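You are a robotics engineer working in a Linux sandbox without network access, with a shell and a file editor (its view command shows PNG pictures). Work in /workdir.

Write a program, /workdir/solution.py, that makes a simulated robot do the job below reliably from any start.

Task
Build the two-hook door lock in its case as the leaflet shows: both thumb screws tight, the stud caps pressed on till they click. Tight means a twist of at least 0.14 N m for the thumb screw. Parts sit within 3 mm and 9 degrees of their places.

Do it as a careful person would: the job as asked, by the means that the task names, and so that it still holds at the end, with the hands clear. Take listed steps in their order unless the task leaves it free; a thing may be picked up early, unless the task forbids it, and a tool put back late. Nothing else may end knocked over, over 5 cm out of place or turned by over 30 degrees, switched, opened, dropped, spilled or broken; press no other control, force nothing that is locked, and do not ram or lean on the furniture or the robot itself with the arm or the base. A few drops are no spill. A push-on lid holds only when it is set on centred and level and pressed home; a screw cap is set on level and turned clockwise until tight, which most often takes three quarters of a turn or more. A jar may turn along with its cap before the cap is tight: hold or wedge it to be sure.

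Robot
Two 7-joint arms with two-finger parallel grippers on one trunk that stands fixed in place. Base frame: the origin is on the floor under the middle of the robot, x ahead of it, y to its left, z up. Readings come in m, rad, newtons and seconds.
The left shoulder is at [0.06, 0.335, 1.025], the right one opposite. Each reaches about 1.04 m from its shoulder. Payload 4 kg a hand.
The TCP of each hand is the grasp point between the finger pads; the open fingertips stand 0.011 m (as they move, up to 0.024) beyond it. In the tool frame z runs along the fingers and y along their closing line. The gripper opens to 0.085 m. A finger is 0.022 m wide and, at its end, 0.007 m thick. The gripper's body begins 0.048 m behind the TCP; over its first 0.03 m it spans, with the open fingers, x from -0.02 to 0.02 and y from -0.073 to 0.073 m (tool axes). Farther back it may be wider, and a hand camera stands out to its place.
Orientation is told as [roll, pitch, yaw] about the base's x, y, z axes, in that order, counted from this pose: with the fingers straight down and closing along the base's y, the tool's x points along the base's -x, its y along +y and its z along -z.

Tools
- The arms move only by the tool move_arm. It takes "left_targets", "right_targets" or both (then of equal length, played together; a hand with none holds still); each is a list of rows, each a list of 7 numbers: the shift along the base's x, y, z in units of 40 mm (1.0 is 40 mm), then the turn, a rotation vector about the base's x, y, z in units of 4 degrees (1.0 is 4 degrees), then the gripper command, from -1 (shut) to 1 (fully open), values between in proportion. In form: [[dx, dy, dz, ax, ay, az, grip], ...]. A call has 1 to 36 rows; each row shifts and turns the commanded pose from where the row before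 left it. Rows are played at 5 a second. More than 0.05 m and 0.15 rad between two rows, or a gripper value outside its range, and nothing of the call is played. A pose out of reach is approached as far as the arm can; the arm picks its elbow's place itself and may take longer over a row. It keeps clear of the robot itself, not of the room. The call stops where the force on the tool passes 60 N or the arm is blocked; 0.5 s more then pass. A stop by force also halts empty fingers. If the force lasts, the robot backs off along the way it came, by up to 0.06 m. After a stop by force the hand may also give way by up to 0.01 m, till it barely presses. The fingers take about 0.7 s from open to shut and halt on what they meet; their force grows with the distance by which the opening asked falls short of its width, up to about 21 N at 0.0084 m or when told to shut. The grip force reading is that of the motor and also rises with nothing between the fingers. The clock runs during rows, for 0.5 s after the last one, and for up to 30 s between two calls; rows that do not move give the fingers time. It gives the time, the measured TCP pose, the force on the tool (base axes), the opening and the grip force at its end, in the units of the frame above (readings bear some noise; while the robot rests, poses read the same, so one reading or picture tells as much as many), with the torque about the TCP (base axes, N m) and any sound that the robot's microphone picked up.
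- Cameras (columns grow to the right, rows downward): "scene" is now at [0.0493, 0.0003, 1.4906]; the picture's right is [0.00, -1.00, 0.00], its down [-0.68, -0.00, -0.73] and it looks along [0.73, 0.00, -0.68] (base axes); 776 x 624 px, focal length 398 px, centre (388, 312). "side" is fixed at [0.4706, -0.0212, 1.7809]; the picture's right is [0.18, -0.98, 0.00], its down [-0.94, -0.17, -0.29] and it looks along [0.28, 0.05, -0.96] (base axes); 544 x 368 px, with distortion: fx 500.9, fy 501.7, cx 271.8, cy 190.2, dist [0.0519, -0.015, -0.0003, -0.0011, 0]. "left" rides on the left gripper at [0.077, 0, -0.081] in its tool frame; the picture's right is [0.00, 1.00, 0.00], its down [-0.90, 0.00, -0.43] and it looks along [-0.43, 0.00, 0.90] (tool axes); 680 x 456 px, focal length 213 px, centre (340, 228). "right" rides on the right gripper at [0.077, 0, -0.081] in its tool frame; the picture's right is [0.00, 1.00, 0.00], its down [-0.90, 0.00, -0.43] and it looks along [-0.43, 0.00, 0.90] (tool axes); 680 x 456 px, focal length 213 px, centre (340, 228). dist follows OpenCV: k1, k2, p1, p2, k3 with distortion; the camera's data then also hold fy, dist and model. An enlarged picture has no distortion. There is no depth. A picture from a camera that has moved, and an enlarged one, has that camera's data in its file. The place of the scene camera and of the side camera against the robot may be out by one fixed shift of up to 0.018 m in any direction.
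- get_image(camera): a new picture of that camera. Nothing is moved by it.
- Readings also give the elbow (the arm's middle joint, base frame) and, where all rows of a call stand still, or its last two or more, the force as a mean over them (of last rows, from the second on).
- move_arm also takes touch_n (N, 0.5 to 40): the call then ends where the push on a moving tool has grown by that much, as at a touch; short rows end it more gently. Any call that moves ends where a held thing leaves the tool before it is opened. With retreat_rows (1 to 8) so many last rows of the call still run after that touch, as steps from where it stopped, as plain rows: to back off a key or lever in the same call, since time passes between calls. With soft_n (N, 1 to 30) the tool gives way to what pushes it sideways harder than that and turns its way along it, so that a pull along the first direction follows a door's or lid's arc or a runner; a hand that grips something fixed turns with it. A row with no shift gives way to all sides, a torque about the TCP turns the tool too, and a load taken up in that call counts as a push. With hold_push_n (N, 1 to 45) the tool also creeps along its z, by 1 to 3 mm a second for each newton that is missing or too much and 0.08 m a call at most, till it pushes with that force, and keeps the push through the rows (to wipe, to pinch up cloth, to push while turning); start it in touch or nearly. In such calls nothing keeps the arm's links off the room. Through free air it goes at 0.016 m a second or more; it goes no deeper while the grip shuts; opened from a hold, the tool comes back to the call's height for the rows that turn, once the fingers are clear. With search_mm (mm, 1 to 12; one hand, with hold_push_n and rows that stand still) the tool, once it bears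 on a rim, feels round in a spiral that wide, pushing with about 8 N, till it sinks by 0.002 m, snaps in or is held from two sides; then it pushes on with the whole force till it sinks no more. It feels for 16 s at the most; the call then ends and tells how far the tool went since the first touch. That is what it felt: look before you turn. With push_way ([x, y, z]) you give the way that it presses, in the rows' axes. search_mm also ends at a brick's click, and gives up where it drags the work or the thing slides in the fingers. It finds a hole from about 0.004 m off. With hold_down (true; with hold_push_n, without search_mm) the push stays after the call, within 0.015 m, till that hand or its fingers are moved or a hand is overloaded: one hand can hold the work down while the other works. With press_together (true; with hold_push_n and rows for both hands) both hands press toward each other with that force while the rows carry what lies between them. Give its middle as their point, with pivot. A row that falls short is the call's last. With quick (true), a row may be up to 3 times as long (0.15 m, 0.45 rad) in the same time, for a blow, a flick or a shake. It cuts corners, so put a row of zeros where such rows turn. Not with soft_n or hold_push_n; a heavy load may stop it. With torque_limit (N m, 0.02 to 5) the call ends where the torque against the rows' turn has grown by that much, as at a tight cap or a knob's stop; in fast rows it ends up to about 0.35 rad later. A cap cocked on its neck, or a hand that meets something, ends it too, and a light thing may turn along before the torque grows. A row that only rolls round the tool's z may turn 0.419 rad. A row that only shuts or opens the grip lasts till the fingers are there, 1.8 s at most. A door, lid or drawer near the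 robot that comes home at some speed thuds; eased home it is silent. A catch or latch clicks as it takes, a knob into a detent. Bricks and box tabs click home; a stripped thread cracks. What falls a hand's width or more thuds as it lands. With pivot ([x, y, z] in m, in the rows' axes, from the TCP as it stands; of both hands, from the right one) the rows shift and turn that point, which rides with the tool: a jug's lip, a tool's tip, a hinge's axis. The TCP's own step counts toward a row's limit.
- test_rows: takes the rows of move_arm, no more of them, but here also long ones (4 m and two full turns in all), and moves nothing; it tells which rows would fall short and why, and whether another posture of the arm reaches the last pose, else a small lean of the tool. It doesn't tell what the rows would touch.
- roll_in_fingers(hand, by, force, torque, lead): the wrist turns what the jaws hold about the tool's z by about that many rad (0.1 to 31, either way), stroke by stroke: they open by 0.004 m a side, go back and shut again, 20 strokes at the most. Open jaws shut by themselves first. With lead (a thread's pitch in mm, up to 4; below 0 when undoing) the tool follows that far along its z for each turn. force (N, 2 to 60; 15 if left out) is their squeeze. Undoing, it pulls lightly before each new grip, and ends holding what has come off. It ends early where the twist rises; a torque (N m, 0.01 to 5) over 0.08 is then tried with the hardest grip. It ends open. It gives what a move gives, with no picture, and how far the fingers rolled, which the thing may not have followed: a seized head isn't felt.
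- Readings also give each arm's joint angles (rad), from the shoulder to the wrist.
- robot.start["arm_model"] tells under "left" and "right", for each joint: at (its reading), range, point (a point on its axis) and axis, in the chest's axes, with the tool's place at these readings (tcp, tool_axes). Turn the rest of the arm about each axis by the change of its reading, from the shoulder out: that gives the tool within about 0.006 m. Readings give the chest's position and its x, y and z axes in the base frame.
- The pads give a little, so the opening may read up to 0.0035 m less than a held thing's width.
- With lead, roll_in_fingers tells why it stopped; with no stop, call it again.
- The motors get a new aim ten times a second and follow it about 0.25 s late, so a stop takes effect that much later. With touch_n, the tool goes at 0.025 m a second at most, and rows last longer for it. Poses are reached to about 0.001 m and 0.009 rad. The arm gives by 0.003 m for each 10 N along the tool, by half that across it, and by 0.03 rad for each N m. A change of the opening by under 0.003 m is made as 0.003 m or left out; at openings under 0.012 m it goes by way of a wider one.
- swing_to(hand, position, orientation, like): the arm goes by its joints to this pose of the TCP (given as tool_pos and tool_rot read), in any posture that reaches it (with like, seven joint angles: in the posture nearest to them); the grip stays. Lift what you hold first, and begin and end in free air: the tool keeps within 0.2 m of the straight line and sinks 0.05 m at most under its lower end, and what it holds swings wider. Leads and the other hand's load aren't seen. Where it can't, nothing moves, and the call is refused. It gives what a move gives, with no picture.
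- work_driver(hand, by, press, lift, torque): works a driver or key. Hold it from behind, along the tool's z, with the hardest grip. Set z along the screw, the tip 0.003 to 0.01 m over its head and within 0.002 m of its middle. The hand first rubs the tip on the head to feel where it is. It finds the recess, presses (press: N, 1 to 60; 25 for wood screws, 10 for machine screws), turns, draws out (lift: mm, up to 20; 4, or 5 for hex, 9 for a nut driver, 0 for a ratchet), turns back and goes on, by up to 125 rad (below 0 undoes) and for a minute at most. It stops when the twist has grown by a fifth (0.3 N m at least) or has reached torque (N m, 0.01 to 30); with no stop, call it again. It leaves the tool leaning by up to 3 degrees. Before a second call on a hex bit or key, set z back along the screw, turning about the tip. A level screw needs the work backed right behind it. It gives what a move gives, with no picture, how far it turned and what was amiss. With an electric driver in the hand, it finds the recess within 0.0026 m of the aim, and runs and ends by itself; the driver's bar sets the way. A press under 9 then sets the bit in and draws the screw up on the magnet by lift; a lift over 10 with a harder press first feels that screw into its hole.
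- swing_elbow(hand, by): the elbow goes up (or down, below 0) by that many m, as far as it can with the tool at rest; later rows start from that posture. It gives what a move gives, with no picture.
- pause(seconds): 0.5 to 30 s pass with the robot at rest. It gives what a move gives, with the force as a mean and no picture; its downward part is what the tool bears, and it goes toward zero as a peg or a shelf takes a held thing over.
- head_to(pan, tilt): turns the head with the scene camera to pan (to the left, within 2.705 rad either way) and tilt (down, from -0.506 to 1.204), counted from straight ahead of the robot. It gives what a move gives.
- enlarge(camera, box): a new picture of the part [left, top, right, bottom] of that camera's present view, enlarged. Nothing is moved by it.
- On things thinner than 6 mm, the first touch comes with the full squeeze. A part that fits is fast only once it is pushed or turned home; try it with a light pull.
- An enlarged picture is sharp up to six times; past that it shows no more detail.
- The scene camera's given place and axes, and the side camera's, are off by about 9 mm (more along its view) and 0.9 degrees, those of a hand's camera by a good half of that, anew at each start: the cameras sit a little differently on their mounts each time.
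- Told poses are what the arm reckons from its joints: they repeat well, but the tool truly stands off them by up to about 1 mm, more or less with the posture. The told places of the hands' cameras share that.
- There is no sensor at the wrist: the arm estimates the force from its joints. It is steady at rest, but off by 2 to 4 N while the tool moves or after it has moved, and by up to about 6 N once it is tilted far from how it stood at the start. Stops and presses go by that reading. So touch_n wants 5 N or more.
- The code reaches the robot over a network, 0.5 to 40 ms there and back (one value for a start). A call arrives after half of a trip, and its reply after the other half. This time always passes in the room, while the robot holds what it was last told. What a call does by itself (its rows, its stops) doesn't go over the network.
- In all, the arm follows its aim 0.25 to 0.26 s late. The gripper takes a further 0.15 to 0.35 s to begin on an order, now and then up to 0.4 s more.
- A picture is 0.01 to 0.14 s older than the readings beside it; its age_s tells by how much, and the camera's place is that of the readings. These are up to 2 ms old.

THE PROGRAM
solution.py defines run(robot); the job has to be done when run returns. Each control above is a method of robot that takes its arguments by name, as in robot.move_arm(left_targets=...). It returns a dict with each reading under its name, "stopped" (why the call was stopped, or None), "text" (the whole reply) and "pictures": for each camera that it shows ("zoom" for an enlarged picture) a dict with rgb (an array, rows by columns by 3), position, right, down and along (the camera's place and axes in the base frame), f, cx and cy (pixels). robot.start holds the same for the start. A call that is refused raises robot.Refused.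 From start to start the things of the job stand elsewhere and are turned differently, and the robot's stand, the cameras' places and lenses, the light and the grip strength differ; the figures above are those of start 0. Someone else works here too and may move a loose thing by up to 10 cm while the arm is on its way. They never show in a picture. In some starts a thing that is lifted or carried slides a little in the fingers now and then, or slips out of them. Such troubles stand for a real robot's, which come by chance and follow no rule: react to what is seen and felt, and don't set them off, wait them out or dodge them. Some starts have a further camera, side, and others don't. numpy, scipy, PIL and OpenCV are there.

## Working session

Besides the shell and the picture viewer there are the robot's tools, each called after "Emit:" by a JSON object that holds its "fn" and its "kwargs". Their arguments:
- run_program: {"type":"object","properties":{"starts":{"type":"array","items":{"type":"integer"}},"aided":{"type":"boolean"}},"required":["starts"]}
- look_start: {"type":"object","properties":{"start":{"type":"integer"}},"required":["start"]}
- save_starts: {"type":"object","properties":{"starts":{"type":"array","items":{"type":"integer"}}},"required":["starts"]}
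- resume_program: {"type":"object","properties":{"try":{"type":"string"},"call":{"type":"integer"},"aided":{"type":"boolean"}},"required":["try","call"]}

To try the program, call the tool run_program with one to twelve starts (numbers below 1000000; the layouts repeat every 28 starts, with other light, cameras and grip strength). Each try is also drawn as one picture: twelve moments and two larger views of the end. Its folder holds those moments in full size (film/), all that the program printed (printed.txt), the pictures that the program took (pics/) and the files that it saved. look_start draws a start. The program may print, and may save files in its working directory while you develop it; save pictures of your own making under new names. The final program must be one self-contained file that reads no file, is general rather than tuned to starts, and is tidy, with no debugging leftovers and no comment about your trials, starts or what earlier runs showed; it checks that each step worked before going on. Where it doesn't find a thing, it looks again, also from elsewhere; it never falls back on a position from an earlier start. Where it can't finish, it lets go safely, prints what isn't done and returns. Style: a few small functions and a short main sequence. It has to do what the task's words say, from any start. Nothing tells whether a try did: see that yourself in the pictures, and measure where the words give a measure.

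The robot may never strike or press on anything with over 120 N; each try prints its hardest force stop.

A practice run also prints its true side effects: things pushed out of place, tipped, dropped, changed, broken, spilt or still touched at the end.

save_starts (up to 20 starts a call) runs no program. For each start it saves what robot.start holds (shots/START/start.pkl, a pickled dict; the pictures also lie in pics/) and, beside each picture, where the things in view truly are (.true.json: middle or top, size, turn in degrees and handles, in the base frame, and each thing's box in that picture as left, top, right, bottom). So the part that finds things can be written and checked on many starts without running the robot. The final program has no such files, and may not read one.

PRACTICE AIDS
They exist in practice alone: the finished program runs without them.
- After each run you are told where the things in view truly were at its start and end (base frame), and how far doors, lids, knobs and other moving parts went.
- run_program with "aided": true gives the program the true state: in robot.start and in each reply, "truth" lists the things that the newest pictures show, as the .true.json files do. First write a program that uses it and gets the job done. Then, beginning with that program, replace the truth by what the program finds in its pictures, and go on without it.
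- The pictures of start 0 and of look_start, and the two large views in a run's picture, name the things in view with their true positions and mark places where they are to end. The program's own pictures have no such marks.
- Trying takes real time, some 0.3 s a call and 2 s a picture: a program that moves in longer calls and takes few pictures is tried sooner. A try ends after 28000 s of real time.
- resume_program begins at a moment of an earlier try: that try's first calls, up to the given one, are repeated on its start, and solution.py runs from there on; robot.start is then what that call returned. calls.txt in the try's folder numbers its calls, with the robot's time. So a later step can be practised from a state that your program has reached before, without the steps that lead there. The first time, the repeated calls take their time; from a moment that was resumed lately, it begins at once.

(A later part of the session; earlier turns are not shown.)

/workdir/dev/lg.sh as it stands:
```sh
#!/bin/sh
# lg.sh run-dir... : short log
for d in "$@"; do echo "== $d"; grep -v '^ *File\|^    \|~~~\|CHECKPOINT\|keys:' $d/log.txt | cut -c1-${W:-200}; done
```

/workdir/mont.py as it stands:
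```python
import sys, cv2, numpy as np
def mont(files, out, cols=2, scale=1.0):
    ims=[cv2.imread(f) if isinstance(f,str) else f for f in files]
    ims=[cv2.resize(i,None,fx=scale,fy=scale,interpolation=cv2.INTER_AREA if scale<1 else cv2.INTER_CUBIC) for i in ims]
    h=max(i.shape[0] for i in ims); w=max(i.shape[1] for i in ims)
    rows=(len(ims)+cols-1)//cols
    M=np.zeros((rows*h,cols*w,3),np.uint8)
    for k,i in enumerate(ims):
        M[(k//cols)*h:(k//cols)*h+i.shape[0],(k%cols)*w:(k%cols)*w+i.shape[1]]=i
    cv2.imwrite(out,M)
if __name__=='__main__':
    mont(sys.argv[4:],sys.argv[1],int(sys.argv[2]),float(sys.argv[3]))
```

```bash
cd /workdir && W=230 dev/lg.sh runs/012_start3 | grep -v ' and \|fit fit_part\|fit locate_lock\|PICK' | cut -d' ' -f1,3- 
```

```text
==
81s o1    fit locate hook 0.70 [ 0.5 -1.1  0.2  0.   0.   0.1]
88s o1   picked right 22 open 22.0 cost 2.9 stance [ 610.   -1.  801. -264.   -0.    0.] goal [ 650. -380.  740.] [  0.   0. 120.]
101s o2    fit locate_in_hand hook 0.62 [-0.  -0.   0.  -0.1  0.2  0.2]
123s o3    fit locate case 0.67 [ 1.  -0.2 -0.1  0.   0.   0.1]
130s o3   picked left 62 open 62.0 cost 4.2 stance [717.  86. 794. 277.   0.   0.] goal [600.   0. 740.] [  0.   0. 100.]
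143s o4    fit locate_in_hand case 0.62 [ 0.1 -0.3 -0.1  0.2 -0.  -0.1]
153s o5    fit locate plunger 0.64 [ 0.5 -1.3 -0.1  0.   0.  -0.5]
158s o5   picked left 12 open 12.0 cost 1.4 stance [635. 171. 805. 146.  -0.   0.] goal [625.2 -24.8 743. ] [  0.    0.  100.1]
166s o6    fit locate_in_hand plunger 0.71 [ 0.1  0.2  0.1 -0.   0.2 -0.7]
170s o7    trimmed plunger [ 0.   -0.25  6.4   0.09 -0.1   0.04] [-0.3 -0.2  0.5]
172s o7    touch plunger [ 0.   -0.25  1.    0.09 -0.1   0.04] [-0.4  0.1  0.4]
174s o7    press plunger [-0.19 -0.43  0.9   0.09  0.01  0.04] [-4.9  3.1 11.4]
179s o9 verify plunger [-0.42 -0.2  -0.51  0.45  0.04  1.37] 0.53
179s o9 seat plunger [-0.01 -0.47 -0.01  0.   -0.   -0.09] 0.55
187s o10    fit locate detent 0.84 [ 0.7 -2.5  0.2  0.   0.  -0.1]
200s o10   picked left 18 open 18.0 cost 1.4 stance [523. 254. 805.  72.  -0.  -0.] goal [605.8  30.6 743. ] [  0.    0.  -80.1]
206s o10   text: swing_to stopped (left hand): the held thing left the tool; the commanded pose is now the measured one
206s o10 TROUBLE the left arm was stopped
255s o11    fit locate detent 0.79 [ 0.7 -1.3  0.2  0.   0.  -0.8]
261s o11   picked left 16 open 16.0 cost 1.4 stance [522. 253. 805.  50.   0.   0.] goal [605.8  30.6 743. ] [ 0.   0.  99.9]
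263s o12    fit locate_in_hand detent 0.67 [ 0.2 -0.3  0.1  0.  -0.  -0.1]
265s o13    trimmed detent [ 0.02  0.15  6.82 -0.03  0.34  0.26] [-0.6 -0.4 -0.9]
267s o13    touch detent [-0.17 -0.32  0.42 -0.03  0.34  0.26] [0.5 0.3 0.3]
270s o15 verify detent [ 0.35 -0.84 -0.15 -1.08 -0.03  0.44] 0.59
270s o15 seat detent [ 0.34 -0.6  -0.   -0.02 -0.    0.46] 0.57
281s o16    fit locate guide 0.81 [0.7 0.1 0.  0.  0.  1.6]
287s o16   picked left 18 open 18.0 cost 2.2 stance [554. 456. 805. 167.  -0.  -0.] goal [583.1 -35.4 743. ] [  0.   0. -80.]
298s o17    fit locate_in_hand guide 0.80 [ 0.1  0.   0.1 -0.  -0.   0.2]
303s o18    trimmed guide [-0.07  0.32 21.67  0.29 -0.08 -0.28] [-0.9 -1.1  0.4]
306s o18    touch guide [ 0.03  0.3   0.77  0.29 -0.08 -0.28] [-0.8  0.5  0.8]
308s o18    press guide [-0.3   0.13  0.66  0.23 -0.08 -0.28] [-5.   3.7 12.3]
313s o20 verify guide [-0.28  0.39  0.21  0.1  -0.09 -0.11] 0.83
313s o20 seat guide [-0.3   0.26  0.    0.   -0.   -0.2 ] 0.81
321s o21    fit locate guide 0.78 [ 1.1  0.7  0.1  0.   0.  -0.4]
326s o21   picked left 18 open 18.0 cost 2.2 stance [608. 225. 805. 101.   0.   0.] goal [572.   27.6 743. ] [  0.   0. -80.]
334s o22    fit locate_in_hand guide 0.76 [ 0.   0.1  0.1 -0.1  0.  -0.1]
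338s o23    trimmed guide [-0.04  0.06 21.48 -0.07  0.12 -0.26] [-0.3  0.7 -0.8]
341s o23    touch guide [-0.34 -0.5   2.48 -0.07  0.12 -0.26] [-0.8  0.5  2.2]
343s o23    press guide [-0.51 -0.58  2.48 -0.07  0.23 -0.26] [-4.5  2.9 13.1]
359s o23   text: move_arm the left tool went since the first touch: [0.0001, -0.0001, 0.0]
359s o23    search guide [-0.63 -0.77  2.44 -0.3   0.35 -0.54] [-0.2  2.6  7.5]
362s o24    fit locate_in_hand guide 0.85 [-0. -0. -0. -0. -0.  0.]
367s o25    trimmed guide [-0.24  0.02 22.89  0.03 -0.12  0.16] [-0.2  0.1  0.7]
371s o25    touch guide [-0.38 -0.16  2.69  0.03 -0.12  0.16] [-0.2  0.4  0.2]
372s o25    press guide [-0.44 -0.26  2.59  0.03  0.05 -0.01] [-4.6  3.7 12.6]
389s o25   text: move_arm the left tool went since the first touch: [0.0002, -0.0001, 0.0]
389s o25    search guide [-0.61 -0.54  2.55 -0.2   0.17 -0.12] [-0.5  3.8  7.1]
389s o25 TROUBLE the guide does not go in
400s o26    fit locate_in_hand guide 0.81 [-0.   0.1 -0.   0.   0.   0. ]
430s o27    fit locate guide 0.77 [ 0.6  0.5  0.1  0.   0.  -0.6]
436s o27   picked left 18 open 18.0 cost 2.2 stance [697.  76. 804. 150.   0.   0.] goal [571.6  27.2 743. ] [  0.    0.  100.2]
442s o28    fit locate_in_hand guide 0.81 [-0.7 -0.5  0.   0.   0.1  0.3]
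444s o29    trimmed guide [-0.21 -0.21 21.82  0.05  0.27 -0.16] [-1.6  0.6  1.2]
447s o29    touch guide [-0.7   0.48  0.82  0.05  0.27 -0.16] [-0.5 -0.3  2.6]
448s o29    press guide [-0.83  0.3   0.72  0.05  0.27 -0.16] [-3.   0.4 11.4]
453s o31 verify guide [-0.1  -0.98  0.73 -1.05  0.2  -0.19] 0.75
453s o31 seat guide [-0.07 -0.58  0.01 -0.01  0.    0.16] 0.64
465s o32    fit locate hub 0.79 [ 0.9 -0.3  0.2  0.   0.  -0.2]
472s o32   picked left 34.8 open 34.8 cost 6.0 stance [791. 189. 803. 323. -10.  -0.] goal [604.7   0.7 743. ] [  0.    0.  100.6]
488s o33    fit locate_in_hand hub 0.75 [-0.1 -0.4 -0.   0.2  0.1 -0.1]
489s o34    trimmed hub [-0.25 -0.02  9.94  0.18  0.24  0.09] [ 0.4 -0.2  0.6]
492s o34    touch hub [-0.89 -0.12  0.84  0.18  0.24 -0.03] [-0.9 -0.6  1.3]
493s o34    press hub [-0.92 -0.25  0.59 -0.16  0.12  0.09] [-3.9  2.4 12.4]
498s o36 verify hub [-0.48 -0.16  0.63 -0.01 -1.05  0.15] 0.69
498s o36 seat hub [-0.07 -0.13  0.03 -0.   -0.02  0.43] 0.65
506s o37    fit locate hook 0.71 [0.9 0.2 0.4 0.  0.  0.2]
512s o37   picked left 22 open 22.0 cost 1.6 stance [586. 374. 803. 183.  -0.  -0.] goal [615.2 -56.1 743. ] [  0.    0.  100.5]
521s o38    fit locate_in_hand hook 0.52 [ 0.4  0.1  0.1 -0.1  0.4  0.6]
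522s o39    trimmed hook [-0.07 -0.13 21.28 -0.11 -0.06  0.15] [-1.1  0.1  0.7]
526s o39    touch hook [-0.19 -0.5   0.18 -0.11 -0.17  0.16] [-0.5  0.9  1.8]
529s o41 verify hook [-0.14 -0.51  0.33  0.08 -0.33  0.17] 0.72
529s o41 seat hook [-0.18 -0.42  0.02  0.01 -0.01  0.18] 0.71
542s o42    fit locate hook 0.76 [ 0.1 -0.9  0.2  0.   0.   0.1]
547s o42   picked right 22 open 22.0 cost 2.8 stance [ 650. -380.  806. -150.    0.   -0.] goal [594.3  57.5 743. ] [  0.    0.  100.2]
555s o43    fit locate_in_hand hook 0.70 [-0.1 -0.   0.1 -0.   0.2 -0.1]
559s o44    trimmed hook [-0.29  0.14 20.52 -0.08  0.12  0.18] [-1.1  1.3 -2.1]
562s o44    touch hook [ 0.13 -0.34  1.82 -0.08  0.12  0.18] [ 0.4 -0.1  1.6]
564s o44    press hook [ 0.06 -0.58  1.52 -0.31  0.4   0.18] [-2.6 -1.5 10.6]
569s o46 verify hook [ 0.23  0.18  0.25  0.25 -0.24  0.23] 0.74
569s o46 seat hook [ 0.19  0.22  0.02  0.01 -0.    0.27] 0.73
586s o47    fit locate bar 0.89 [ 0.6 -0.8  1.4  0.1  0.2 -0. ]
591s o47   picked left 13 open 12.8 cost 1.9 stance [692. 329. 812.  94.  -0.   1.] goal [587.7  -2.2 752. ] [  0.    0.  100.5]
594s o48    fit locate_in_hand bar 0.85 [ 0.  -0.2 -0.  -0.1 -0.  -0.1]
596s o49    trimmed bar [-0.02 -0.05 13.05 -0.05 -0.31 -0.02] [ 0.1 -0.3 -0.7]
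599s o49    touch bar [-0.23 -0.6   1.25  0.01 -0.31 -0.02] [-1.7  0.7  1.2]
600s o49    press bar [-0.48 -0.93  1.05 -0.16 -0.31 -0.02] [-3.9  1.7 12.2]
605s o51 verify bar [-0.08 -0.75  0.81  0.12 -0.38  0.03] 0.88
605s o51 seat bar [ 0.13 -0.76  0.04  0.   -0.04  0.03] 0.82
617s o52    fit locate faceplate 0.96 [0.7 0.3 0.1 0.  0.  0. ]
623s o52   picked left 4 open 3.6 cost 1.4 stance [515.  64. 804. 266.  -0.  -0.] goal [610.9   1.8 743. ] [  0.    0.  100.4]
635s o53    fit locate_in_hand faceplate 0.86 [-0.  -0.3  0.  -0.   0.1 -0.1]
638s o54    trimmed faceplate [ 0.07 -0.03 29.89  0.06 -0.29  0.15] [-0.9  0.5 -1.5]
642s o54    touch faceplate [-0.07 -0.32  0.29  0.06 -0.12  0.15] [-1.   0.   0.9]
645s o56 verify faceplate [-0.07 -0.05  0.29  0.08 -0.09  0.03] 0.92
645s o56 seat faceplate [-0.08 -0.07  0.01  0.   -0.01  0.03] 0.92
650s o57    fit locate cover 0.91 [ 0.1  0.6  1.7  0.1 -0.1  0. ]
657s o57   picked left 58 open 58.0 cost 9.8 stance [841. 362. 806. 148.  16.  -0.] goal [598.1  -1.  761. ] [  0.    0.  100.4]
672s o58    fit locate_in_hand cover 0.81 [-0.1  0.4  0.1  0.1 -0.   0.1]
678s o59    trimmed cover [-0.14 -0.03 12.12 -0.03  0.17  0.03] [-1.4  1.2 -3. ]
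681s o59    touch cover [0.47 0.32 0.52 0.07 0.06 0.07] [ 0.   1.7 -1.5]
684s o61 verify cover [-0.11 -0.55  0.33  0.14  0.    0.07] 0.91
684s o61 seat cover [-0.04 -0.55  0.01  0.   -0.    0.07] 0.9
701s o62    fit locate screw 0.65 [-0.2 -0.8 -0.   0.   0.  -0.6]
707s o62   picked right 19.8 open 19.6 cost 1.4 stance [ 529. -327.  814. -121.   -0.    0.] goal [601.2 -98.5 752.5] [ 0.   0.  70.5]
713s o63    fit locate_in_hand screw 0.64 [ 0.1  0.1  0.   0.   0.  -0.2]
715s o64    trimmed screw [ 0.25  0.04 14.78  0.22 -0.1   0.46] [-0.4  1.6 -1.3]
717s o64    touch screw [-0.06  0.17  4.08  0.19 -0.05  0.46] [-1.1  0.   0.2]
719s o64    press screw [ 0.04  0.15  4.08  0.19 -0.05  0.46] [-4.9 -2.  11.4]
782s o64   text: roll_in_fingers fingers rolled: 17.802 | strokes: 6
782s o64 rolled [600.1  -97.7  792.15] 29.6 None [-0.09, 0.06, -0.13]
853s o64   text: roll_in_fingers fingers rolled: 15.708 | strokes: 6
853s o64 rolled [600.3  -97.3  789.05] 29.6 None [-0.15, 0.25, 0.03]
891s o64   text: roll_in_fingers fingers rolled: 4.416 | strokes: 4 | stopped: the twist at the wrist rose to the torque asked for
891s o64 rolled [600.6  -97.4  788.35] 29.6 the twist at the wrist rose to the torque asked for [0.07, 0.04, 0.01]
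894s o66 verify screw [ 0.28 -0.15 -0.8  -0.34  0.1  -0.13] 0.69
894s o66 seat screw [ 0.2  -0.43 -0.03 -0.    0.   -0.08] 0.64
905s o67    fit locate screw 0.67 [-0.1 -0.9 -0.1  0.   0.   1.2]
912s o67   picked right 19.8 open 19.6 cost 1.4 stance [ 532. -381.  812. -329.    0.    0.] goal [566.5  91.  752.5] [ 0.   0.  70.4]
916s o68    fit locate_in_hand screw 0.45 [ 0.4 -1.2 -0.4 -0.1 -0.1 -0.1]
924s o69    trimmed screw [-0.07 -0.14 15.14  0.17 -0.09 -0.17] [ 1.4  0.6 -1.8]
926s o69    touch screw [ 0.45  0.47  3.84  0.17 -0.09 -0.28] [ 1.4 -0.5  1.3]
928s o69    press screw [ 0.45  0.47  3.74  0.17 -0.09 -0.28] [-2.3 -3.7 12.5]
999s o69   text: roll_in_fingers fingers rolled: 16.581 | strokes: 6
999s o69 rolled [565.7   91.4  792.64] 29.6 None [0.23, 0.37, -0.08]
1070s o69   text: roll_in_fingers fingers rolled: 15.708 | strokes: 6
1070s o69 rolled [565.7   91.   791.34] 29.6 None [0.2, 0.24, -0.02]
1108s o69   text: roll_in_fingers fingers rolled: 5.62 | strokes: 4 | stopped: the twist at the wrist rose to the torque asked for
1108s o69 rolled [566.    91.1  790.34] 29.6 the twist at the wrist rose to the torque asked for [-0.21, 0.09, 0.21]
1111s o71 verify screw [ 0.17 -0.02 -0.73 -0.3  -0.06  0.16] 0.68
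1111s o71 seat screw [-0.14 -0.16 -0.02 -0.    0.    0.17] 0.65
1124s o72    fit locate backplate 0.89 [ 0.2 -0.6  0.2  0.   0.  -0.1]
1142s o72   picked right 48 open 48.0 cost 1.4 stance [ 693. -171.  799. -281.    0.   -0.] goal [595.4  -0.9 764. ] [  0.    0.  100.5]
1144s o73    fit locate_in_hand backplate 0.83 [ 0.  -0.3  0.   0.3  0.1  0.2]
1147s o74    trimmed backplate [ 0.16  0.02 29.03  0.13  0.22 -0.05] [ 0.6  1.8 -3.9]
1151s o74    touch backplate [-0.1  -0.56  0.03  0.02 -0.12  0.01] [0.6 0.8 0. ]
1154s o76 verify backplate [ 0.1  -0.89  0.48  0.02 -0.3   0.17] 0.87
1154s o76 seat backplate [ 0.17 -0.89  0.07 -0.   -0.07  0.17] 0.83
1165s o77    fit locate spindle 0.78 [-1.2 -1.   0.   0.   0.  -0.7]
1172s o77   picked right 8 open 8.0 cost 2.6 stance [ 780. -254.  838. -180.   10.   -0.] goal [605.1   0.7 743. ] [  -0.    -0.  -169.3]
1182s o78    fit locate_in_hand spindle 0.55 [-0.  -0.1 -0.  -0.1  0.5 -0.1]
1186s o79    trimmed spindle [-0.16  0.38 33.5   0.4   0.06  0.15] [-0.5  0.6 -0.9]
1190s o79    touch spindle [ 0.06 -0.07 -0.1   0.4   0.06  0.15] [-0.9  1.3  0.4]
1194s o81 verify spindle [0.18 0.06 0.21 0.58 0.25 0.07] 0.73
1194s o81 seat spindle [ 0.26 -0.33  0.    0.    0.    0.75] 0.71
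1198s o82    fit locate lever 0.66 [ 0.5 -0.2  0.1  0.   0.  -0.6]
1215s o82   picked right 19 open 18.8 cost 1.4 stance [ 606. -308.  803. -282.    0.   -0.] goal [605.    1.5 773. ] [  0.    0.  101.3]
1218s o83    fit locate_in_hand lever 0.77 [ 0.1 -0.4  0.1  0.2  0.1  0.4]
1224s o84    trimmed lever [ 0.22  0.13 17.05 -0.04 -0.2  -0.04] [ 1.8 -0.8 -1.4]
1228s o84    touch lever [ 0.26 -0.19  0.05 -0.04 -0.2  -0.04] [-0.3  0.8  1.4]
1231s o86 verify lever [ 0.73 -0.34  0.26 -0.12 -0.58  0.75] 0.84
1231s o86 seat lever [ 0.85 -0.32  0.03 -0.   -0.03  0.81] 0.82
1242s o87    fit locate cylinder 0.64 [-0.2 -0.8 -0.2  0.   0.  -1.2]
1242s o87    fit locate cylinder 0.65 [-0.2 -0.8 -0.2  0.   0.   3.2]
1249s o87   picked right 17 open 16.8 cost 1.4 stance [ 578. -241.  810. -129.   -0.    0.] goal [609.4 -30.7 764. ] [  0.    0.  100.5]
1260s o88    fit locate_in_hand cylinder 0.62 [ 0.4 -0.2 -0.1 -0.1 -0.2  0.5]
1264s o89    trimmed cylinder [-0.24  0.01 12.93 -0.13  0.13 -0.05] [-1.9  0.3 -1.7]
1266s o89    touch cylinder [-0.15 -0.79 -0.48 -0.06  0.23 -0.05] [-0.7  0.8 -0.2]
1270s o91 verify cylinder [ 0.11 -1.46 -0.61 -0.35  0.62  1.27] 0.72
1270s o91 seat cylinder [ 0.02 -1.51 -0.02 -0.    0.01  1.52] 0.66
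1274s o92    fit locate handle 0.80 [ 0.6 -0.8 -0.   0.   0.   0. ]
1280s o92   picked right 14 open 14.0 cost 2.4 stance [ 764. -372.  828. -271.    0.   -0.] goal [582.7  -3.2 773. ] [  0.    0.  100.4]
1284s o93    fit locate_in_hand handle 0.69 [-0.   0.  -0.1 -0.1  0.2 -0.1]
1288s o94    trimmed handle [ 0.18  0.26 20.17  0.13 -0.21  0.09] [-0.4 -0.1 -2.9]
1291s o94    touch handle [-0.26 -0.5   0.07  0.07  0.25 -0.03] [-0.8 -0.2  2.8]
1295s o96 verify handle [ 0.52 -0.02 -0.05  0.75 -0.25  0.93] 0.54
1295s o96 seat handle [ 0.58 -0.37  0.    0.06 -0.01  0.8 ] 0.5
1306s o97    fit locate cap 0.91 [ 0.7 -0.6  0.   0.   0.   0.1]
1312s o97   picked right 14 open 14.0 cost 1.4 stance [ 550. -148.  802. -150.    0.   -0.] goal [593.7 -64.4 781. ] [ 0.   0.  70.4]
1318s o98    fit locate_in_hand cap 0.70 [ 0.  -0.5  0.1 -0.  -0.   0.1]
1321s o99    trimmed cap [-0.21  0.   12.04 -0.15 -0.09  0.01] [ 0.6  1.6 -0.2]
1323s o99    touch cap [-0.46 -0.26  0.94 -0.15 -0.09  0.01] [0.9 1.2 0.1]
1325s o99   text: move_arm heard: snap
1325s o99    press cap [-0.48 -0.14 -1.96 -0.33  0.03  0.01] [-8.8 -6.6 29.2]
1330s o101 verify cap [-0.33 -0.74  0.44  0.04  0.04  0.01] 0.88
1330s o101 seat cap [-0.57 -0.75  0.01  0.   -0.    0.07] 0.86
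1340s o102    fit locate cap 0.86 [-0.3 -0.4 -0.   0.   0.   0.1]
1346s o102   picked right 14 open 14.0 cost 7.1 stance [ 841. -185.  804. -180.   30.   -0.] goal [571.1  58.2 781. ] [  0.    0.  -49.5]
1356s o103    fit locate_in_hand cap 0.71 [ 0.2 -0.2  0.2  0.  -0.1 -0.2]
1358s o104    trimmed cap [-0.28  0.02 12.06 -0.07  0.26 -0.07] [ 4.6  0.2 -1.9]
1360s o104    touch cap [-0.09 -0.01  1.36 -0.07  0.26 -0.07] [ 2.4 -1.1  0.5]
1362s o104   text: move_arm heard: snap
1362s o104    press cap [-0.32 -0.35 -0.55 -0.73  0.8  -0.53] [-6.5 -6.8 28.6]
1367s o106 verify cap [-0.07 -0.38  0.37  0.13 -0.2   0.1 ] 0.96
1367s o106 seat cap [-0.07 -0.38  0.    0.   -0.    0.08] 0.94
1380s o106 END real 2188 cpu 47
```

```bash
cd /workdir && W=170 dev/lg.sh runs/012_start4 | grep -v ' and \|fit fit_part\|fit locate\|PICK\|trimmed\|verify' | cut -d' ' -f1,3- | sed 's/  */ /g' | cut -c1-150
```

```text
==
79s o1 picked left 4 open 3.6 cost 7.4 stance [ 571. -154. 802. 90. -0. 0.] goal [590. 180. 740.] [ -0. -0. -120.]
118s o3 picked right 62 open 62.1 cost 4.0 stance [699. -99. 795. -90. -0. 0.] goal [ 550. -130. 740.] [ 0. 0. -90.]
144s o5 picked left 12 open 12.0 cost 1.4 stance [603. 136. 804. 126. -0. -0.] goal [ 530.2 -101.2 743. ] [ -0. -0. -90.3]
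155s o7 touch plunger [ 0.55 -0.38 2.75 0.05 0.16 -0.16] [-0.9 -0.5 0.1]
156s o7 press plunger [ 0.58 -0.33 0.36 -0.07 0.1 -0.16] [-5. 4.1 11.7]
161s o9 seat plunger [ 0.39 -0.19 -0.03 0.02 -0. 0.04] 0.57
182s o10 picked right 16 open 15.9 cost 2.7 stance [ 762. -77. 805. -179. 10. -0.] goal [ 540.3 -159.7 743. ] [ 0. 0. 89.9]
188s o12 touch detent [-0.23 0.21 3.91 0.08 -0.12 -0.14] [-1.5 1.2 1.2]
189s o12 press detent [-0.59 -0.01 2.02 0.26 -0. -0.01] [-0.6 0.4 1.7]
206s o12 text: move_arm the right tool went since the first touch: [0.0, 0.0, 0.0001]
206s o12 search detent [-0.75 0.15 1.63 0.37 0.39 -0.63] [ 0.1 -0.3 5.5]
210s o14 seat detent [ 0.13 -0.38 0.04 0.02 0. -0.43] 0.63
224s o15 picked right 18 open 18.0 cost 2.2 stance [ 614. -148. 805. -127. -0. -0.] goal [574.2 -98.3 743. ] [ 0. 0. 89.9]
241s o17 touch guide [ 0.02 -0.13 0.51 0.14 0.16 -0. ] [-1.8 0. 1.6]
244s o19 seat guide [0.2 0.12 0.01 0. 0. 0.32] 0.7
263s o20 picked right 18 open 18.0 cost 3.2 stance [523. 158. 804. -55. -0. -0.] goal [ 573.8 -162.4 743. ] [ -0. -0. -90.1]
280s o22 touch guide [-0.19 -0.16 1.03 0.06 -0.01 0.18] [-2. -0.5 0.1]
282s o22 press guide [-0.25 0.02 0.96 0.23 0.1 0.18] [-6.2 -2. 12.3]
286s o24 seat guide [-0.48 -0.25 0. 0. -0. 0.61] 0.73
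304s o25 picked left 34.8 open 34.8 cost 3.5 stance [525. 303. 803. 79. -1. 0.] goal [ 545.5 -130.2 743. ] [ -0. -0. -90.2]
327s o27 touch hub [ 0.48 0.34 0.99 -0.22 0.09 0.08] [ 0. -0.8 0.2]
329s o27 press hub [ 0.92 0.68 0.9 -0.33 -0.02 -0.03] [-2.2 2.6 12. ]
334s o29 seat hub [ 0.59 0.7 0.03 -0. -0. -0.41] 0.69
359s o30 picked left 22 open 21.9 cost 1.6 stance [583. 52. 802. 45. 0. -0.] goal [545.8 -72.1 743. ] [ -0. -0. -90.1]
375s o32 touch hook [ 0.13 0.01 -0.04 -0.23 0.09 0.06] [ 0.4 1.1 -0.2]
378s o34 seat hook [0.22 0.51 0. 0.01 0. 0.1 ] 0.74
393s o35 picked left 22 open 21.9 cost 5.6 stance [673. 323. 806. 277. -0. -0.] goal [ 546. -188.4 743. ] [ -0. -0. -90.1]
407s o37 touch hook [ 0.23 -0.1 1.32 -0.24 0.07 -0. ] [1.6 0.2 0.3]
408s o37 press hook [ 0.34 0.09 0.93 -0.07 0.24 -0.01] [-1.3 1.8 10.9]
413s o39 seat hook [0.16 0.43 0. 0. 0. 0. ] 0.76
432s o40 picked left 13 open 13.2 cost 2.4 stance [698. 139. 812. 91. 1. -2.] goal [ 563.1 -130.5 752. ] [ -0. -0. -90.1]
453s o42 touch bar [ 0.17 -0.41 0.94 -0.11 0.08 0.09] [ 0.5 -2.1 -0.1]
455s o42 press bar [ 0.94 0.69 0.54 0.12 -0.09 0.09] [-2.2 -0.1 10.9]
459s o44 seat bar [ 1.01 0.73 0.03 -0. -0.01 0.19] 0.79
469s o45 TROUBLE the faceplate is not where it was
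517s o46 picked left 4 open 3.6 cost 1.9 stance [570. 142. 804. 239. -0. -0.] goal [ 539.9 -130.2 743. ] [ -0. -0. -90.1]
532s o48 touch faceplate [ 0.35 0.6 -0.38 0.21 0.15 0.15] [-0.7 1.9 3.5]
537s o50 seat faceplate [ 0.22 0.39 -0. 0. 0.01 -0. ] 0.94
566s o51 picked left 58 open 57.3 cost 9.6 stance [775. 140. 810. 91. 20. -1.] goal [ 552.9 -130.1 761. ] [ -0. -0. -90.2]
574s o53 touch cover [ 1.15 -0.48 7.94 -0.19 0.18 -0.13] [-0.4 0. -2. ]
576s o53 press cover [ 1.57 -0.34 1.14 0.4 -0.1 0.14] [-5.2 2.1 8.2]
581s o55 seat cover [-0.94 -0.49 0.01 -0. -0. -0.06] 0.89
603s o56 picked right 19.8 open 20.1 cost 1.4 stance [ 528. -354. 812. -92. 0. -0.] goal [568.5 -34.8 752.5] [ -0. -0. -90.1]
618s o58 touch screw [-0.04 0.27 4.29 -0.14 0.04 0. ] [-0.9 -0.3 0.3]
620s o58 press screw [-0.04 0.37 4.19 -0.14 0.04 0. ] [-4.5 -2.9 11.5]
681s o58 text: roll_in_fingers fingers rolled: 15.359 | strokes: 6
681s o58 rolled [567.9 -34.4 792.16] 29.7 None [-0.18, -0.21, 0.04]
752s o58 text: roll_in_fingers fingers rolled: 15.708 | strokes: 6
752s o58 rolled [568.2 -34.1 790.46] 29.1 None [-0.04, -0.42, 0.01]
801s o58 text: roll_in_fingers fingers rolled: 6.51 | strokes: 5 | stopped: the twist at the wrist rose to the torque asked for
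801s o58 rolled [568.5 -34.6 789.96] 29.7 the twist at the wrist rose to the torque asked for [-0.15, -0.49, -0.07]
805s o60 seat screw [-0.63 0.54 -0.03 -0. 0. -0.16] 0.69
826s o61 picked right 19.8 open 19.5 cost 1.4 stance [ 636. -258. 813. -91. -0. 0.] goal [ 567.6 -226.2 752.5] [ -0. -0. -90.]
838s o63 touch screw [ 0.65 0.11 3.78 0.12 -0.16 -0.08] [-0.4 -0.1 0.3]
840s o63 press screw [ 0.65 0.21 3.68 0.12 -0.16 -0.08] [-4. -0.9 11. ]
901s o63 text: roll_in_fingers fingers rolled: 15.882 | strokes: 6
901s o63 rolled [ 567.8 -226.5 791.29] 29.7 None [-0.04, -0.3, -0.19]
972s o63 text: roll_in_fingers fingers rolled: 15.708 | strokes: 6
972s o63 rolled [ 568. -226.5 789.69] 29.7 None [-0.02, -0.15, -0.11]
1020s o63 text: roll_in_fingers fingers rolled: 6.301 | strokes: 5 | stopped: the twist at the wrist rose to the torque asked for
1020s o63 rolled [ 568. -226.9 789.19] 29.7 the twist at the wrist rose to the torque asked for [-0.09, -0.38, -0.03]
1023s o65 seat screw [-0.19 -0.24 -0.01 0. 0. -0.16] 0.72
1050s o66 picked right 48 open 48.0 cost 1.4 stance [ 695. -318. 798. -97. 0. -0.] goal [ 556.1 -129.7 764. ] [ -0. -0. -90.2]
1058s o68 touch backplate [ 0.12 0.57 -0.16 -0.19 -0.08 -0.08] [-2. -0.3 -0.7]
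1061s o70 seat backplate [-1.21 -0.06 0. 0. 0. -0.16] 0.87
1078s o71 picked right 8 open 8.1 cost 2.6 stance [ 780. -405. 837. -180. 10. 0.] goal [ 547.5 -131. 743. ] [ 0. 0. -0.5]
1100s o73 touch spindle [-0.65 -0.55 20.15 0.05 0.13 -0.32] [-1.4 0.4 0.7]
1102s o73 press spindle [-0.87 -0.67 -0.05 -0.17 0.25 -0.31] [-3.8 1.9 4.3]
1106s o75 seat spindle [-0.42 -0.34 0.01 0.01 -0.01 -0.22] 0.71
1127s o76 picked right 19 open 18.9 cost 1.4 stance [ 697. -454. 802. -144. -0. -0.] goal [ 546.7 -130.8 773. ] [ -0. -0. -90.4]
1137s o78 touch lever [-0.17 -0.01 0.4 -0.04 0.02 -0.08] [-1.6 0.3 0.1]
1141s o80 seat lever [-0.66 -0.15 0.02 -0.01 -0. -0.33] 0.8
1182s o81 picked right 17 open 16.8 cost 5.1 stance [ 838. -403. 813. -51. -20. -0.] goal [548.8 -97.3 764. ] [ 0. 0. 89.7]
1202s o83 touch cylinder [-0.37 -0.17 -0.02 0.01 0.19 -0.01] [-1.8 -0.5 -0.6]
1205s o85 seat cylinder [-1.58 0.2 -0.02 0.01 0. -0.35] 0.81
1220s o86 picked right 14 open 14.1 cost 1.4 stance [ 591. -476. 828. -248. 0. 0.] goal [ 568.6 -129.8 773. ] [ -0. -0. -90.3]
1240s o88 touch handle [-0.65 0.49 -0.09 0.14 0.18 0.2 ] [-0.5 -0.5 -0.9]
1243s o90 seat handle [-1.12 0.44 0. -0.02 -0.01 0.65] 0.7
1256s o91 picked right 14 open 13.5 cost 1.4 stance [ 528. -316. 801. -150. -0. 0.] goal [569. -67.2 781. ] [ -0. -0. -120.3]
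1278s o93 touch cap [ 0.81 0.39 4.09 -0.19 0.03 -0.19] [-0.7 -1.3 0.2]
1280s o93 text: move_arm heard: snap
1280s o93 press cap [ 0.9 0.98 2.19 0.27 -0.43 0.1 ] [-9.8 -8.6 30.4]
1297s o93 text: move_arm the right tool went since the first touch: [0.0, 0.0, 0.0001]
1297s o93 search cap [ 0.66 0.85 2.29 0.21 0.14 -0.3 ] [0.4 0.4 6. ]
1298s o93 text: move_arm heard: pop
1308s o95 touch cap [ 0.89 0.58 3.98 0.04 -0.11 -0.29] [ 0. -2.4 -0.9]
1310s o95 text: move_arm heard: snap
1310s o95 press cap [ 1.43 0.88 2.68 0.27 -0.22 -0.4 ] [-9.5 -9.6 30.4]
1326s o95 text: move_arm the right tool went since the first touch: [0.0, 0.0001, 0.0]
1326s o95 search cap [ 1.19 0.83 2.68 0.15 0.12 -0.17] [-0.3 2.3 5.9]
1326s o95 TROUBLE the cap does not go in
1336s o95 text: swing_to heard: pop
1372s o97 picked right 14 open 14.1 cost 1.4 stance [ 650. -60. 802. -149. 0. 0.] goal [565.3 -65.4 781. ] [ -0. -0. -119.2]
1392s o99 touch cap [ 2.49 -0.42 10.72 0.17 -0.41 -0.2 ] [-0.9 0.1 -0.3]
1393s o99 press cap [ 1.99 2.75 3.52 0.8 -0.07 -0.19] [-3.7 -2.3 20.8]
1410s o99 text: move_arm the right tool went since the first touch: [0.0006, -0.0005, -0.0001]
1410s o99 search cap [2.25 3.21 3.32 0.22 0.05 1.18] [-2.3 2.8 6.8]
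1416s o101 touch cap [-1.14 0.87 3.37 0.06 0.35 0.24] [-1. 1.1 -0.1]
1418s o101 press cap [-1.23 1.06 3.08 0.29 0.58 0.24] [-9.7 -3.3 30.6]
1434s o101 text: move_arm the right tool went since the first touch: [-0.0002, -0.0001, 0.0003]
1434s o101 search cap [-1.14 0.93 3.28 0.46 0.58 0.01] [0.4 0.9 5.3]
1434s o101 TROUBLE the cap does not go in
1500s o103 picked left 14 open 14.1 cost 1.4 stance [631. -60. 802. 210. 0. -0.] goal [570.2 -66.3 781. ] [ -0. -0. -119.8]
1520s o105 touch cap [-1.1 0.9 2.36 0.27 0.13 0.25] [-0.3 1.6 0.1]
1522s o105 text: move_arm heard: snap
1522s o105 press cap [-0.87 1.21 -0.34 0.5 -0.16 0.25] [-8.4 8.7 27.9]
1527s o107 seat cap [-2.58 0.44 0.03 -0. -0. -0.11] 0.58
1553s o108 picked right 14 open 14.1 cost 3.9 stance [ 803. -199. 803. -30. -10. -0.] goal [ 571.2 -189.2 781. ] [ 0. 0. 120.]
1575s o110 touch cap [-0.66 -0.28 2.6 -0.11 -0.06 -0.25] [-1.7 1.2 0.2]
1576s o110 text: move_arm heard: snap
1576s o110 press cap [-1.04 0.21 0.1 0.12 0.11 -0.18] [-10.6 -0.3 29. ]
1582s o112 seat cap [-2.08 -0.07 0.03 0. -0. 0.22] 0.76
1593s o112 END real 2992 cpu 38
```

```bash
cd /workdir && for k in 1 2; do W=300 dev/lg.sh runs/012_start$k | grep -v ' and \|fit fit_part\|fit locate\|PICK\|trimmed\|verify\|press' | cut -d' ' -f1,3- | sed 's/  */ /g' | cut -c1-250; done
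```

```text
==
8s o0 ELBOW [0.2042, 0.4171, 1.41] [0.2303, -0.511, 1.3641]
89s o1 picked left 18 open 18.0 cost 2.9 stance [600. 9. 801. 81. 0. 0.] goal [570. 340. 740.] [0. 0. 0.]
127s o3 picked left 4 open 3.6 cost 6.1 stance [512. -95. 802. 81. 0. -0.] goal [690. 360. 740.] [ 0. 0. 30.]
165s o5 picked right 62 open 62.0 cost 3.8 stance [690. -89. 794. -86. 0. 0.] goal [550. 50. 740.] [ 0. 0. 90.]
212s o7 picked left 12 open 12.0 cost 1.4 stance [672. 374. 805. 226. -0. -0.] goal [570.2 21.1 743. ] [ 0. 0. 90.]
225s o9 touch plunger [-0.06 1.17 8.69 0.01 0.04 -0.14] [-1.3 -1.5 1.3]
231s o11 seat plunger [ 0.45 -0.75 -0.02 0. 0. 2.17] 0.64
249s o12 picked left 18 open 18.0 cost 1.4 stance [647. 204. 805. 115. 0. -0.] goal [556.4 78.2 743. ] [ -0. -0. -92.4]
265s o14 touch detent [ 0.17 -0.01 1.11 0.12 -0.01 0.05] [-1. 0.3 1.1]
272s o16 seat detent [-0.36 -0.23 0.01 0. 0.02 0.18] 0.56
305s o17 picked left 18 open 18.0 cost 2.2 stance [571. 349. 804. 270. 0. 0.] goal [519.5 18.6 743. ] [ -0. -0. -92.5]
320s o19 touch guide [-0.47 0.39 1. 0.19 -0.05 -0.01] [-1.1 0.2 0. ]
326s o21 seat guide [-0.58 -0.6 0.02 -0.02 -0. 0.07] 0.63
336s o22 picked left 18 open 18.0 cost 6.4 stance [792. 48. 804. 175. 20. 0.] goal [522.6 82.7 743. ] [ -0. -0. -92.6]
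355s o24 touch guide [ 0.17 -0.38 1. -0.2 -0.35 -0.12] [-0.9 -0.9 3.2]
361s o26 seat guide [ 0. -0.53 0.01 0. 0. -0.02] 0.77
381s o27 text: move_arm stopped in row 5 (left hand): the held thing left the tool; the commanded pose is now the measured one
381s o27 TROUBLE the left arm was stopped
422s o28 picked left 34.8 open 34.8 cost 3.2 stance [714. 93. 803. 181. 0. 0.] goal [549.4 49.4 743. ] [ 0. 0. 87.5]
441s o30 touch hub [ 0.23 -0.24 0.68 -0.05 -0.14 -0.32] [-0.3 -0.7 1.5]
444s o32 seat hub [ 0.33 -0.27 0.03 0.01 -0.01 0.18] 0.67
454s o33 picked left 22 open 22.0 cost 1.6 stance [634. 91. 803. 126. 0. 0.] goal [547. -8.8 743. ] [ 0. 0. 87.4]
472s o35 touch hook [ 0.33 0.8 11.16 -0.1 0.22 0.13] [-1.8 0.5 0.8]
490s o35 text: move_arm the left tool went since the first touch: [0.0001, -0.0001, -0.0007]
490s o35 search hook [ 0.24 0.63 9.36 -0.22 -0. -0.44] [0.4 2.1 5.1]
500s o37 touch hook [ 0.05 0.34 10.28 -0.14 -0.02 0.09] [-1.3 -1.1 0. ]
518s o37 text: move_arm the left tool went since the first touch: [0.0001, 0.0, -0.0005]
518s o37 search hook [-0.06 0.26 8.99 -0.07 0.09 -0.4 ] [0.6 1.3 6.3]
518s o37 TROUBLE the hook does not go in
578s o39 picked left 22 open 22.0 cost 1.6 stance [650. -2. 803. 240. 0. 0.] goal [545.5 -8.7 743. ] [ 0. 0. 86.9]
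590s o41 touch hook [-0.24 -0.29 15.98 0.05 0.01 0.39] [ 0. 0.1 -0.4]
608s o41 text: move_arm the left tool went since the first touch: [0.0001, 0.0, -0.0004]
608s o41 search hook [ 0.26 0.31 8.88 -0.23 0.13 -0.82] [0.1 0.9 7.2]
621s o43 touch hook [-0.04 0.2 9.95 0.03 0.39 -0.05] [-0.5 -1.7 1.2]
639s o43 text: move_arm the left tool went since the first touch: [0.0, -0.0001, -0.0007]
639s o43 search hook [-0.07 0.14 8.34 -0.09 0.28 -0.36] [-5.2 1.7 8.6]
639s o43 TROUBLE the hook does not go in
702s o45 picked left 22 open 22.0 cost 1.6 stance [650. -0. 803. 240. -0. 0.] goal [543.2 -8.8 743. ] [ 0. 0. 86.2]
714s o47 touch hook [-0.28 0.35 9.82 -0.03 -0.04 -0.13] [1. 0.9 1.2]
732s o47 text: move_arm the left tool went since the first touch: [0.0, -0.0001, -0.0009]
732s o47 search hook [-0.18 0.23 8.22 -0.09 -0.04 -0.41] [-1.6 0.5 8.3]
740s o49 touch hook [-0.06 0.01 9.95 0.11 -0.21 0.09] [-0.4 -0.6 1.4]
758s o49 search hook [-0.27 1.05 -0.12 0.64 0.12 1.7 ] [-0.8 -1. 1. ]
761s o51 seat hook [-0.27 0.01 0.04 0.01 -0. 3.01] 0.7
775s o52 picked left 22 open 22.0 cost 2.8 stance [520. 239. 805. 144. -0. -0.] goal [550.1 106.8 743. ] [ 0. 0. 85.6]
787s o54 touch hook [ 0.17 -0.52 1.75 0.06 0.12 -0.03] [ 0.7 -0.5 1.1]
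794s o56 seat hook [-0.14 0.03 0.03 0.01 -0. 0.05] 0.73
812s o57 picked left 13 open 13.2 cost 1.9 stance [707. 231. 812. 91. 0. -3.] goal [528.6 50.4 752. ] [ 0. 0. 85.8]
820s o59 touch bar [-0.36 -0.45 1.52 0.01 -0.03 -0.15] [0.7 0. 0.2]
827s o61 seat bar [-0.65 -0.76 0.04 0. -0.03 -0.22] 0.84
843s o62 picked left 4 open 3.6 cost 1.4 stance [700. 344. 804. 210. -0. -0.] goal [551.8 48.2 743. ] [ 0. 0. 85.7]
860s o64 touch faceplate [ 0.03 -0.37 0.64 0.25 -0.08 -0.13] [-1.1 0.1 -0.3]
863s o66 seat faceplate [ 0.09 0.03 -0.01 0. 0. -0.17] 0.89
892s o67 picked left 58 open 58.0 cost 9.7 stance [784. 232. 808. 91. 20. 0.] goal [538.9 49.6 761. ] [ 0. 0. 85.6]
914s o69 touch cover [ 0.26 -0.04 -0.03 -0.1 0.16 -0.15] [-2. 0.7 -3. ]
917s o71 seat cover [-1.07 -0.54 0.01 0. -0.01 0.05] 0.9
950s o72 picked right 19.8 open 19.6 cost 1.4 stance [ 735. -273. 813. -90. 0. -0.] goal [516.9 -45.7 752.5] [ 0. 0. 85.8]
963s o74 touch screw [ 0.79 -0.64 3.47 0. -0.24 0.31] [-0.3 0.4 0.4]
1029s o74 text: roll_in_fingers fingers rolled: 17.977 | strokes: 6
1029s o74 rolled [516.9 -45. 790.29] 29.6 None [-0.32, -0.23, -0.06]
1101s o74 text: roll_in_fingers fingers rolled: 16.232 | strokes: 6
1101s o74 rolled [516.3 -45.3 789.89] 29.6 None [-0.48, 0.0, -0.11]
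1137s o74 text: roll_in_fingers fingers rolled: 3.368 | strokes: 4 | stopped: the twist at the wrist rose to the torque asked for
1137s o74 rolled [516.6 -45.6 789.69] 29.6 the twist at the wrist rose to the torque asked for [-0.19, -0.01, -0.07]
1140s o76 seat screw [-0.59 -0.48 -0.01 -0. 0. 0.07] 0.7
1158s o77 TROUBLE the screw is not where it was
1167s o77 END real 1876 cpu 47
==
86s o1 picked right 62 open 61.9 cost 3.7 stance [ 700. -150. 795. -90. 0. 0.] goal [ 700. -150. 740.] [ 0. 0. 90.]
129s o3 picked right 12 open 12.0 cost 1.4 stance [545. 60. 805. -8. 0. -0.] goal [ 720.4 -179.3 743. ] [ 0. 0. 90.]
146s o5 touch plunger [-0.24 -0.3 0.32 0.26 0.23 -0.08] [0.9 1.1 0.7]
149s o7 seat plunger [-0.02 -0.65 -0.01 0. 0. 0.15] 0.63
159s o8 picked right 18 open 18.1 cost 1.4 stance [ 600. -91. 806. -206. -0. 0.] goal [ 710.8 -121.3 743. ] [ -0. -0. -90.1]
174s o10 touch detent [ 0.02 -0.91 0.9 -0.28 0.23 0.31] [0.6 1.1 0.4]
180s o12 seat detent [-0.43 -1.03 0.01 0. 0.01 0.15] 0.66
207s o13 picked right 18 open 18.1 cost 2.2 stance [ 624. -222. 804. -31. 0. 0.] goal [ 677.2 -182.6 743. ] [ 0. 0. -90.]
227s o15 touch guide [ 0.17 0.05 2.36 -0.12 -0.02 0.2 ] [0.2 1.1 0.9]
245s o15 text: move_arm the right tool went since the first touch: [-0.0015, 0.005, -0.0012]
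245s o15 search guide [ 5.27 1.38 0.8 -0.46 -0.03 1.29] [-0.1 -1.2 8.5]
250s o17 seat guide [ 0.02 0.36 0. 0.03 -0. 0.08] 0.48
260s o18 picked right 18 open 18.1 cost 2.2 stance [ 644. -12. 805. -132. 0. -0.] goal [ 676.3 -114. 743. ] [ 0. 0. 89.2]
269s o20 touch guide [ 0.28 0.08 0.87 -0.12 0.09 -0.03] [-0.1 0.8 0. ]
275s o22 seat guide [-0.03 -1.08 0. 0. 0.01 -0.51] 0.49
288s o23 picked right 34.8 open 34.9 cost 3.0 stance [ 607. -144. 803. -131. 0. -0.] goal [ 704.2 -146. 743. ] [ 0. 0. 89.4]
304s o25 touch hub [-0.02 -0.41 -0.02 -0.08 -0.09 -0.13] [ 0.3 0.4 -0.2]
307s o27 seat hub [-0.27 -0.58 0.01 0.01 0.01 0.05] 0.67
317s o28 picked right 22 open 22.1 cost 1.7 stance [636. 59. 803. -82. -0. -0.] goal [ 704.2 -204.3 743. ] [ 0. 0. 89.3]
330s o30 touch hook [ 0.33 -0.96 0.44 -0.11 -0.11 -0.13] [ 1.1 -0.3 1.6]
334s o32 seat hook [ 0.17 0.02 0.04 0.01 -0. -0.06] 0.7
355s o33 picked left 22 open 22.1 cost 5.3 stance [639. 209. 804. 279. 20. 0.] goal [705.5 -88.2 743. ] [ 0. 0. 89.]
371s o35 touch hook [-0.22 -0.18 2.33 -0.14 -0.01 -0.25] [-0.2 -1.9 0.9]
389s o35 text: move_arm the left tool went since the first touch: [0.0004, 0.0042, -0.0003]
389s o35 search hook [ 2.99 -0.93 1.62 -0.64 0.75 -2.93] [-0.9 -5.5 7.6]
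394s o37 seat hook [ 0.48 -0. -0.01 -0. 0. -3.63] 0.77
429s o38 picked right 13 open 12.8 cost 5.5 stance [ 698. 103. 815. -281. -20. -2.] goal [ 688.4 -143.6 752. ] [ -0. -0. -90.3]
451s o40 touch bar [-0.34 -0.2 5.63 0.22 -0.27 -0.13] [-0.1 1.4 1.8]
469s o40 text: move_arm the right tool went since the first touch: [0.0009, 0.0014, -0.0068]
469s o40 search bar [ 1.19 -1.53 -1.27 -0.47 0.08 -0.68] [-2.6 4.9 7.3]
474s o42 seat bar [-0.31 -1. 0.05 -0. 0.04 -0.14] 0.74
506s o43 picked right 4 open 3.6 cost 1.4 stance [ 518. -128. 805. -92. -0. 0.] goal [ 712.2 -143.1 743. ] [ 0. 0. 89.5]
530s o45 touch faceplate [ 0.01 0.08 13.83 -0.25 0.19 0.02] [ 1.8 -0.5 -0.1]
548s o45 text: move_arm the right tool went since the first touch: [-0.0018, -0.0025, -0.0006]
548s o45 search faceplate [-3. 1.18 12.67 -0.42 0.36 0.71] [2.9 1.9 6.6]
555s o47 touch faceplate [-0.14 0.49 12.07 0.04 0.4 -0.1 ] [0.3 1.2 0. ]
574s o47 text: move_arm the right tool went since the first touch: [-0.0004, -0.0008, -0.0004]
574s o47 search faceplate [-0.61 -0.73 10.84 -0.35 -0. -0.8 ] [4. 3.2 4.7]
574s o47 TROUBLE the faceplate does not go in
660s o49 picked right 4 open 3.6 cost 1.4 stance [592. -69. 805. -90. 0. -0.] goal [ 711.7 -142.7 743. ] [ 0. 0. 89.5]
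684s o51 touch faceplate [ 0.01 -0.22 1.11 0.1 0.03 -0.05] [ 1. -0.3 0.4]
691s o53 seat faceplate [ 0.39 -0.05 0.01 -0. -0.01 -0.07] 0.93
735s o54 TROUBLE the fingers did not close on the cover
738s o54 text: move_arm stopped in row 3 (left hand): the held thing left the tool; the commanded pose is now the measured one
738s o54 TROUBLE the left arm was stopped
781s o55 TROUBLE the fingers did not close on the cover
782s o55 text: move_arm stopped in row 3 (left hand): the held thing left the tool; the commanded pose is now the measured one
782s o55 Traceback (most recent call last):
<run_path>.Trouble: left arm was stopped

782s o55 END real 1365 cpu 34
```

```bash
cd /workdir && python mont.py tmp/m.png 2 1 runs/012_start1/o007.jpg runs/012_start1/o034.jpg runs/012_start1/o047.jpg runs/012_start1/o077.jpg runs/012_start2/o045.jpg runs/012_start2/o054.jpg; grep -n "o6 \|o7 \|o8 \|o9 \|o77" runs/012_start1/log.txt | cut -c1-200
```

```text
16:179s c90 o6    fit locate_in_hand case 0.63 [ 0.1  0.4  0.1  0.1 -0.1 -0. ]
17:179s c90 o6    and locate_in_hand case 0.64 [ 0.1  0.4  0.4  0.3 -0.2 -0. ]
18:185s c94 o6 CHECKPOINT 94 lock 1
19:185s c94 o6 PICK plunger [673.8 375.8 740. ] [  0.   0. 137.]
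20:206s c101 o7    fit locate plunger 0.47 [-0.5 -0.4 -0.   0.   0.  -0.7]
21:212s c105 o7   picked left 12 open 12.0 cost 1.4 stance [672. 374. 805. 226.  -0.  -0.] goal [570.2  21.1 743. ] [ 0.  0. 90.]
22:216s c107 o8    fit locate_in_hand plunger 0.70 [-0.2  0.2  0.1 -0.   0.2 -0.7]
23:216s c107 o8    and locate_in_hand plunger 0.68 [-0.5  0.2 -0.3 -0.1  1.1 -0.6]
24:216s c108 o9    fit locate_lock case 0.40 [-6.  -0.4  1.1 -0.  -0.   0.3]
25:224s c114 o9    trimmed plunger [-0.21  0.64  8.69 -0.05  0.15 -0.14] [-0.9 -1.8  3.3]
26:225s c115 o9    touch plunger [-0.06  1.17  8.69  0.01  0.04 -0.14] [-1.3 -1.5  1.3]
27:227s c116 o9    press plunger [-0.25  0.57 -0.71  0.01  0.21 -0.37] [-1.4 -2.2  7.4]
258:1158s c536 o77    fit locate screw 0.19 [-3.9  0.7  0.   0.   0.  -1.5]
259:1158s c536 o77 TROUBLE the screw is not where it was
260:1167s c539 o77 END real 1876 cpu 47
```

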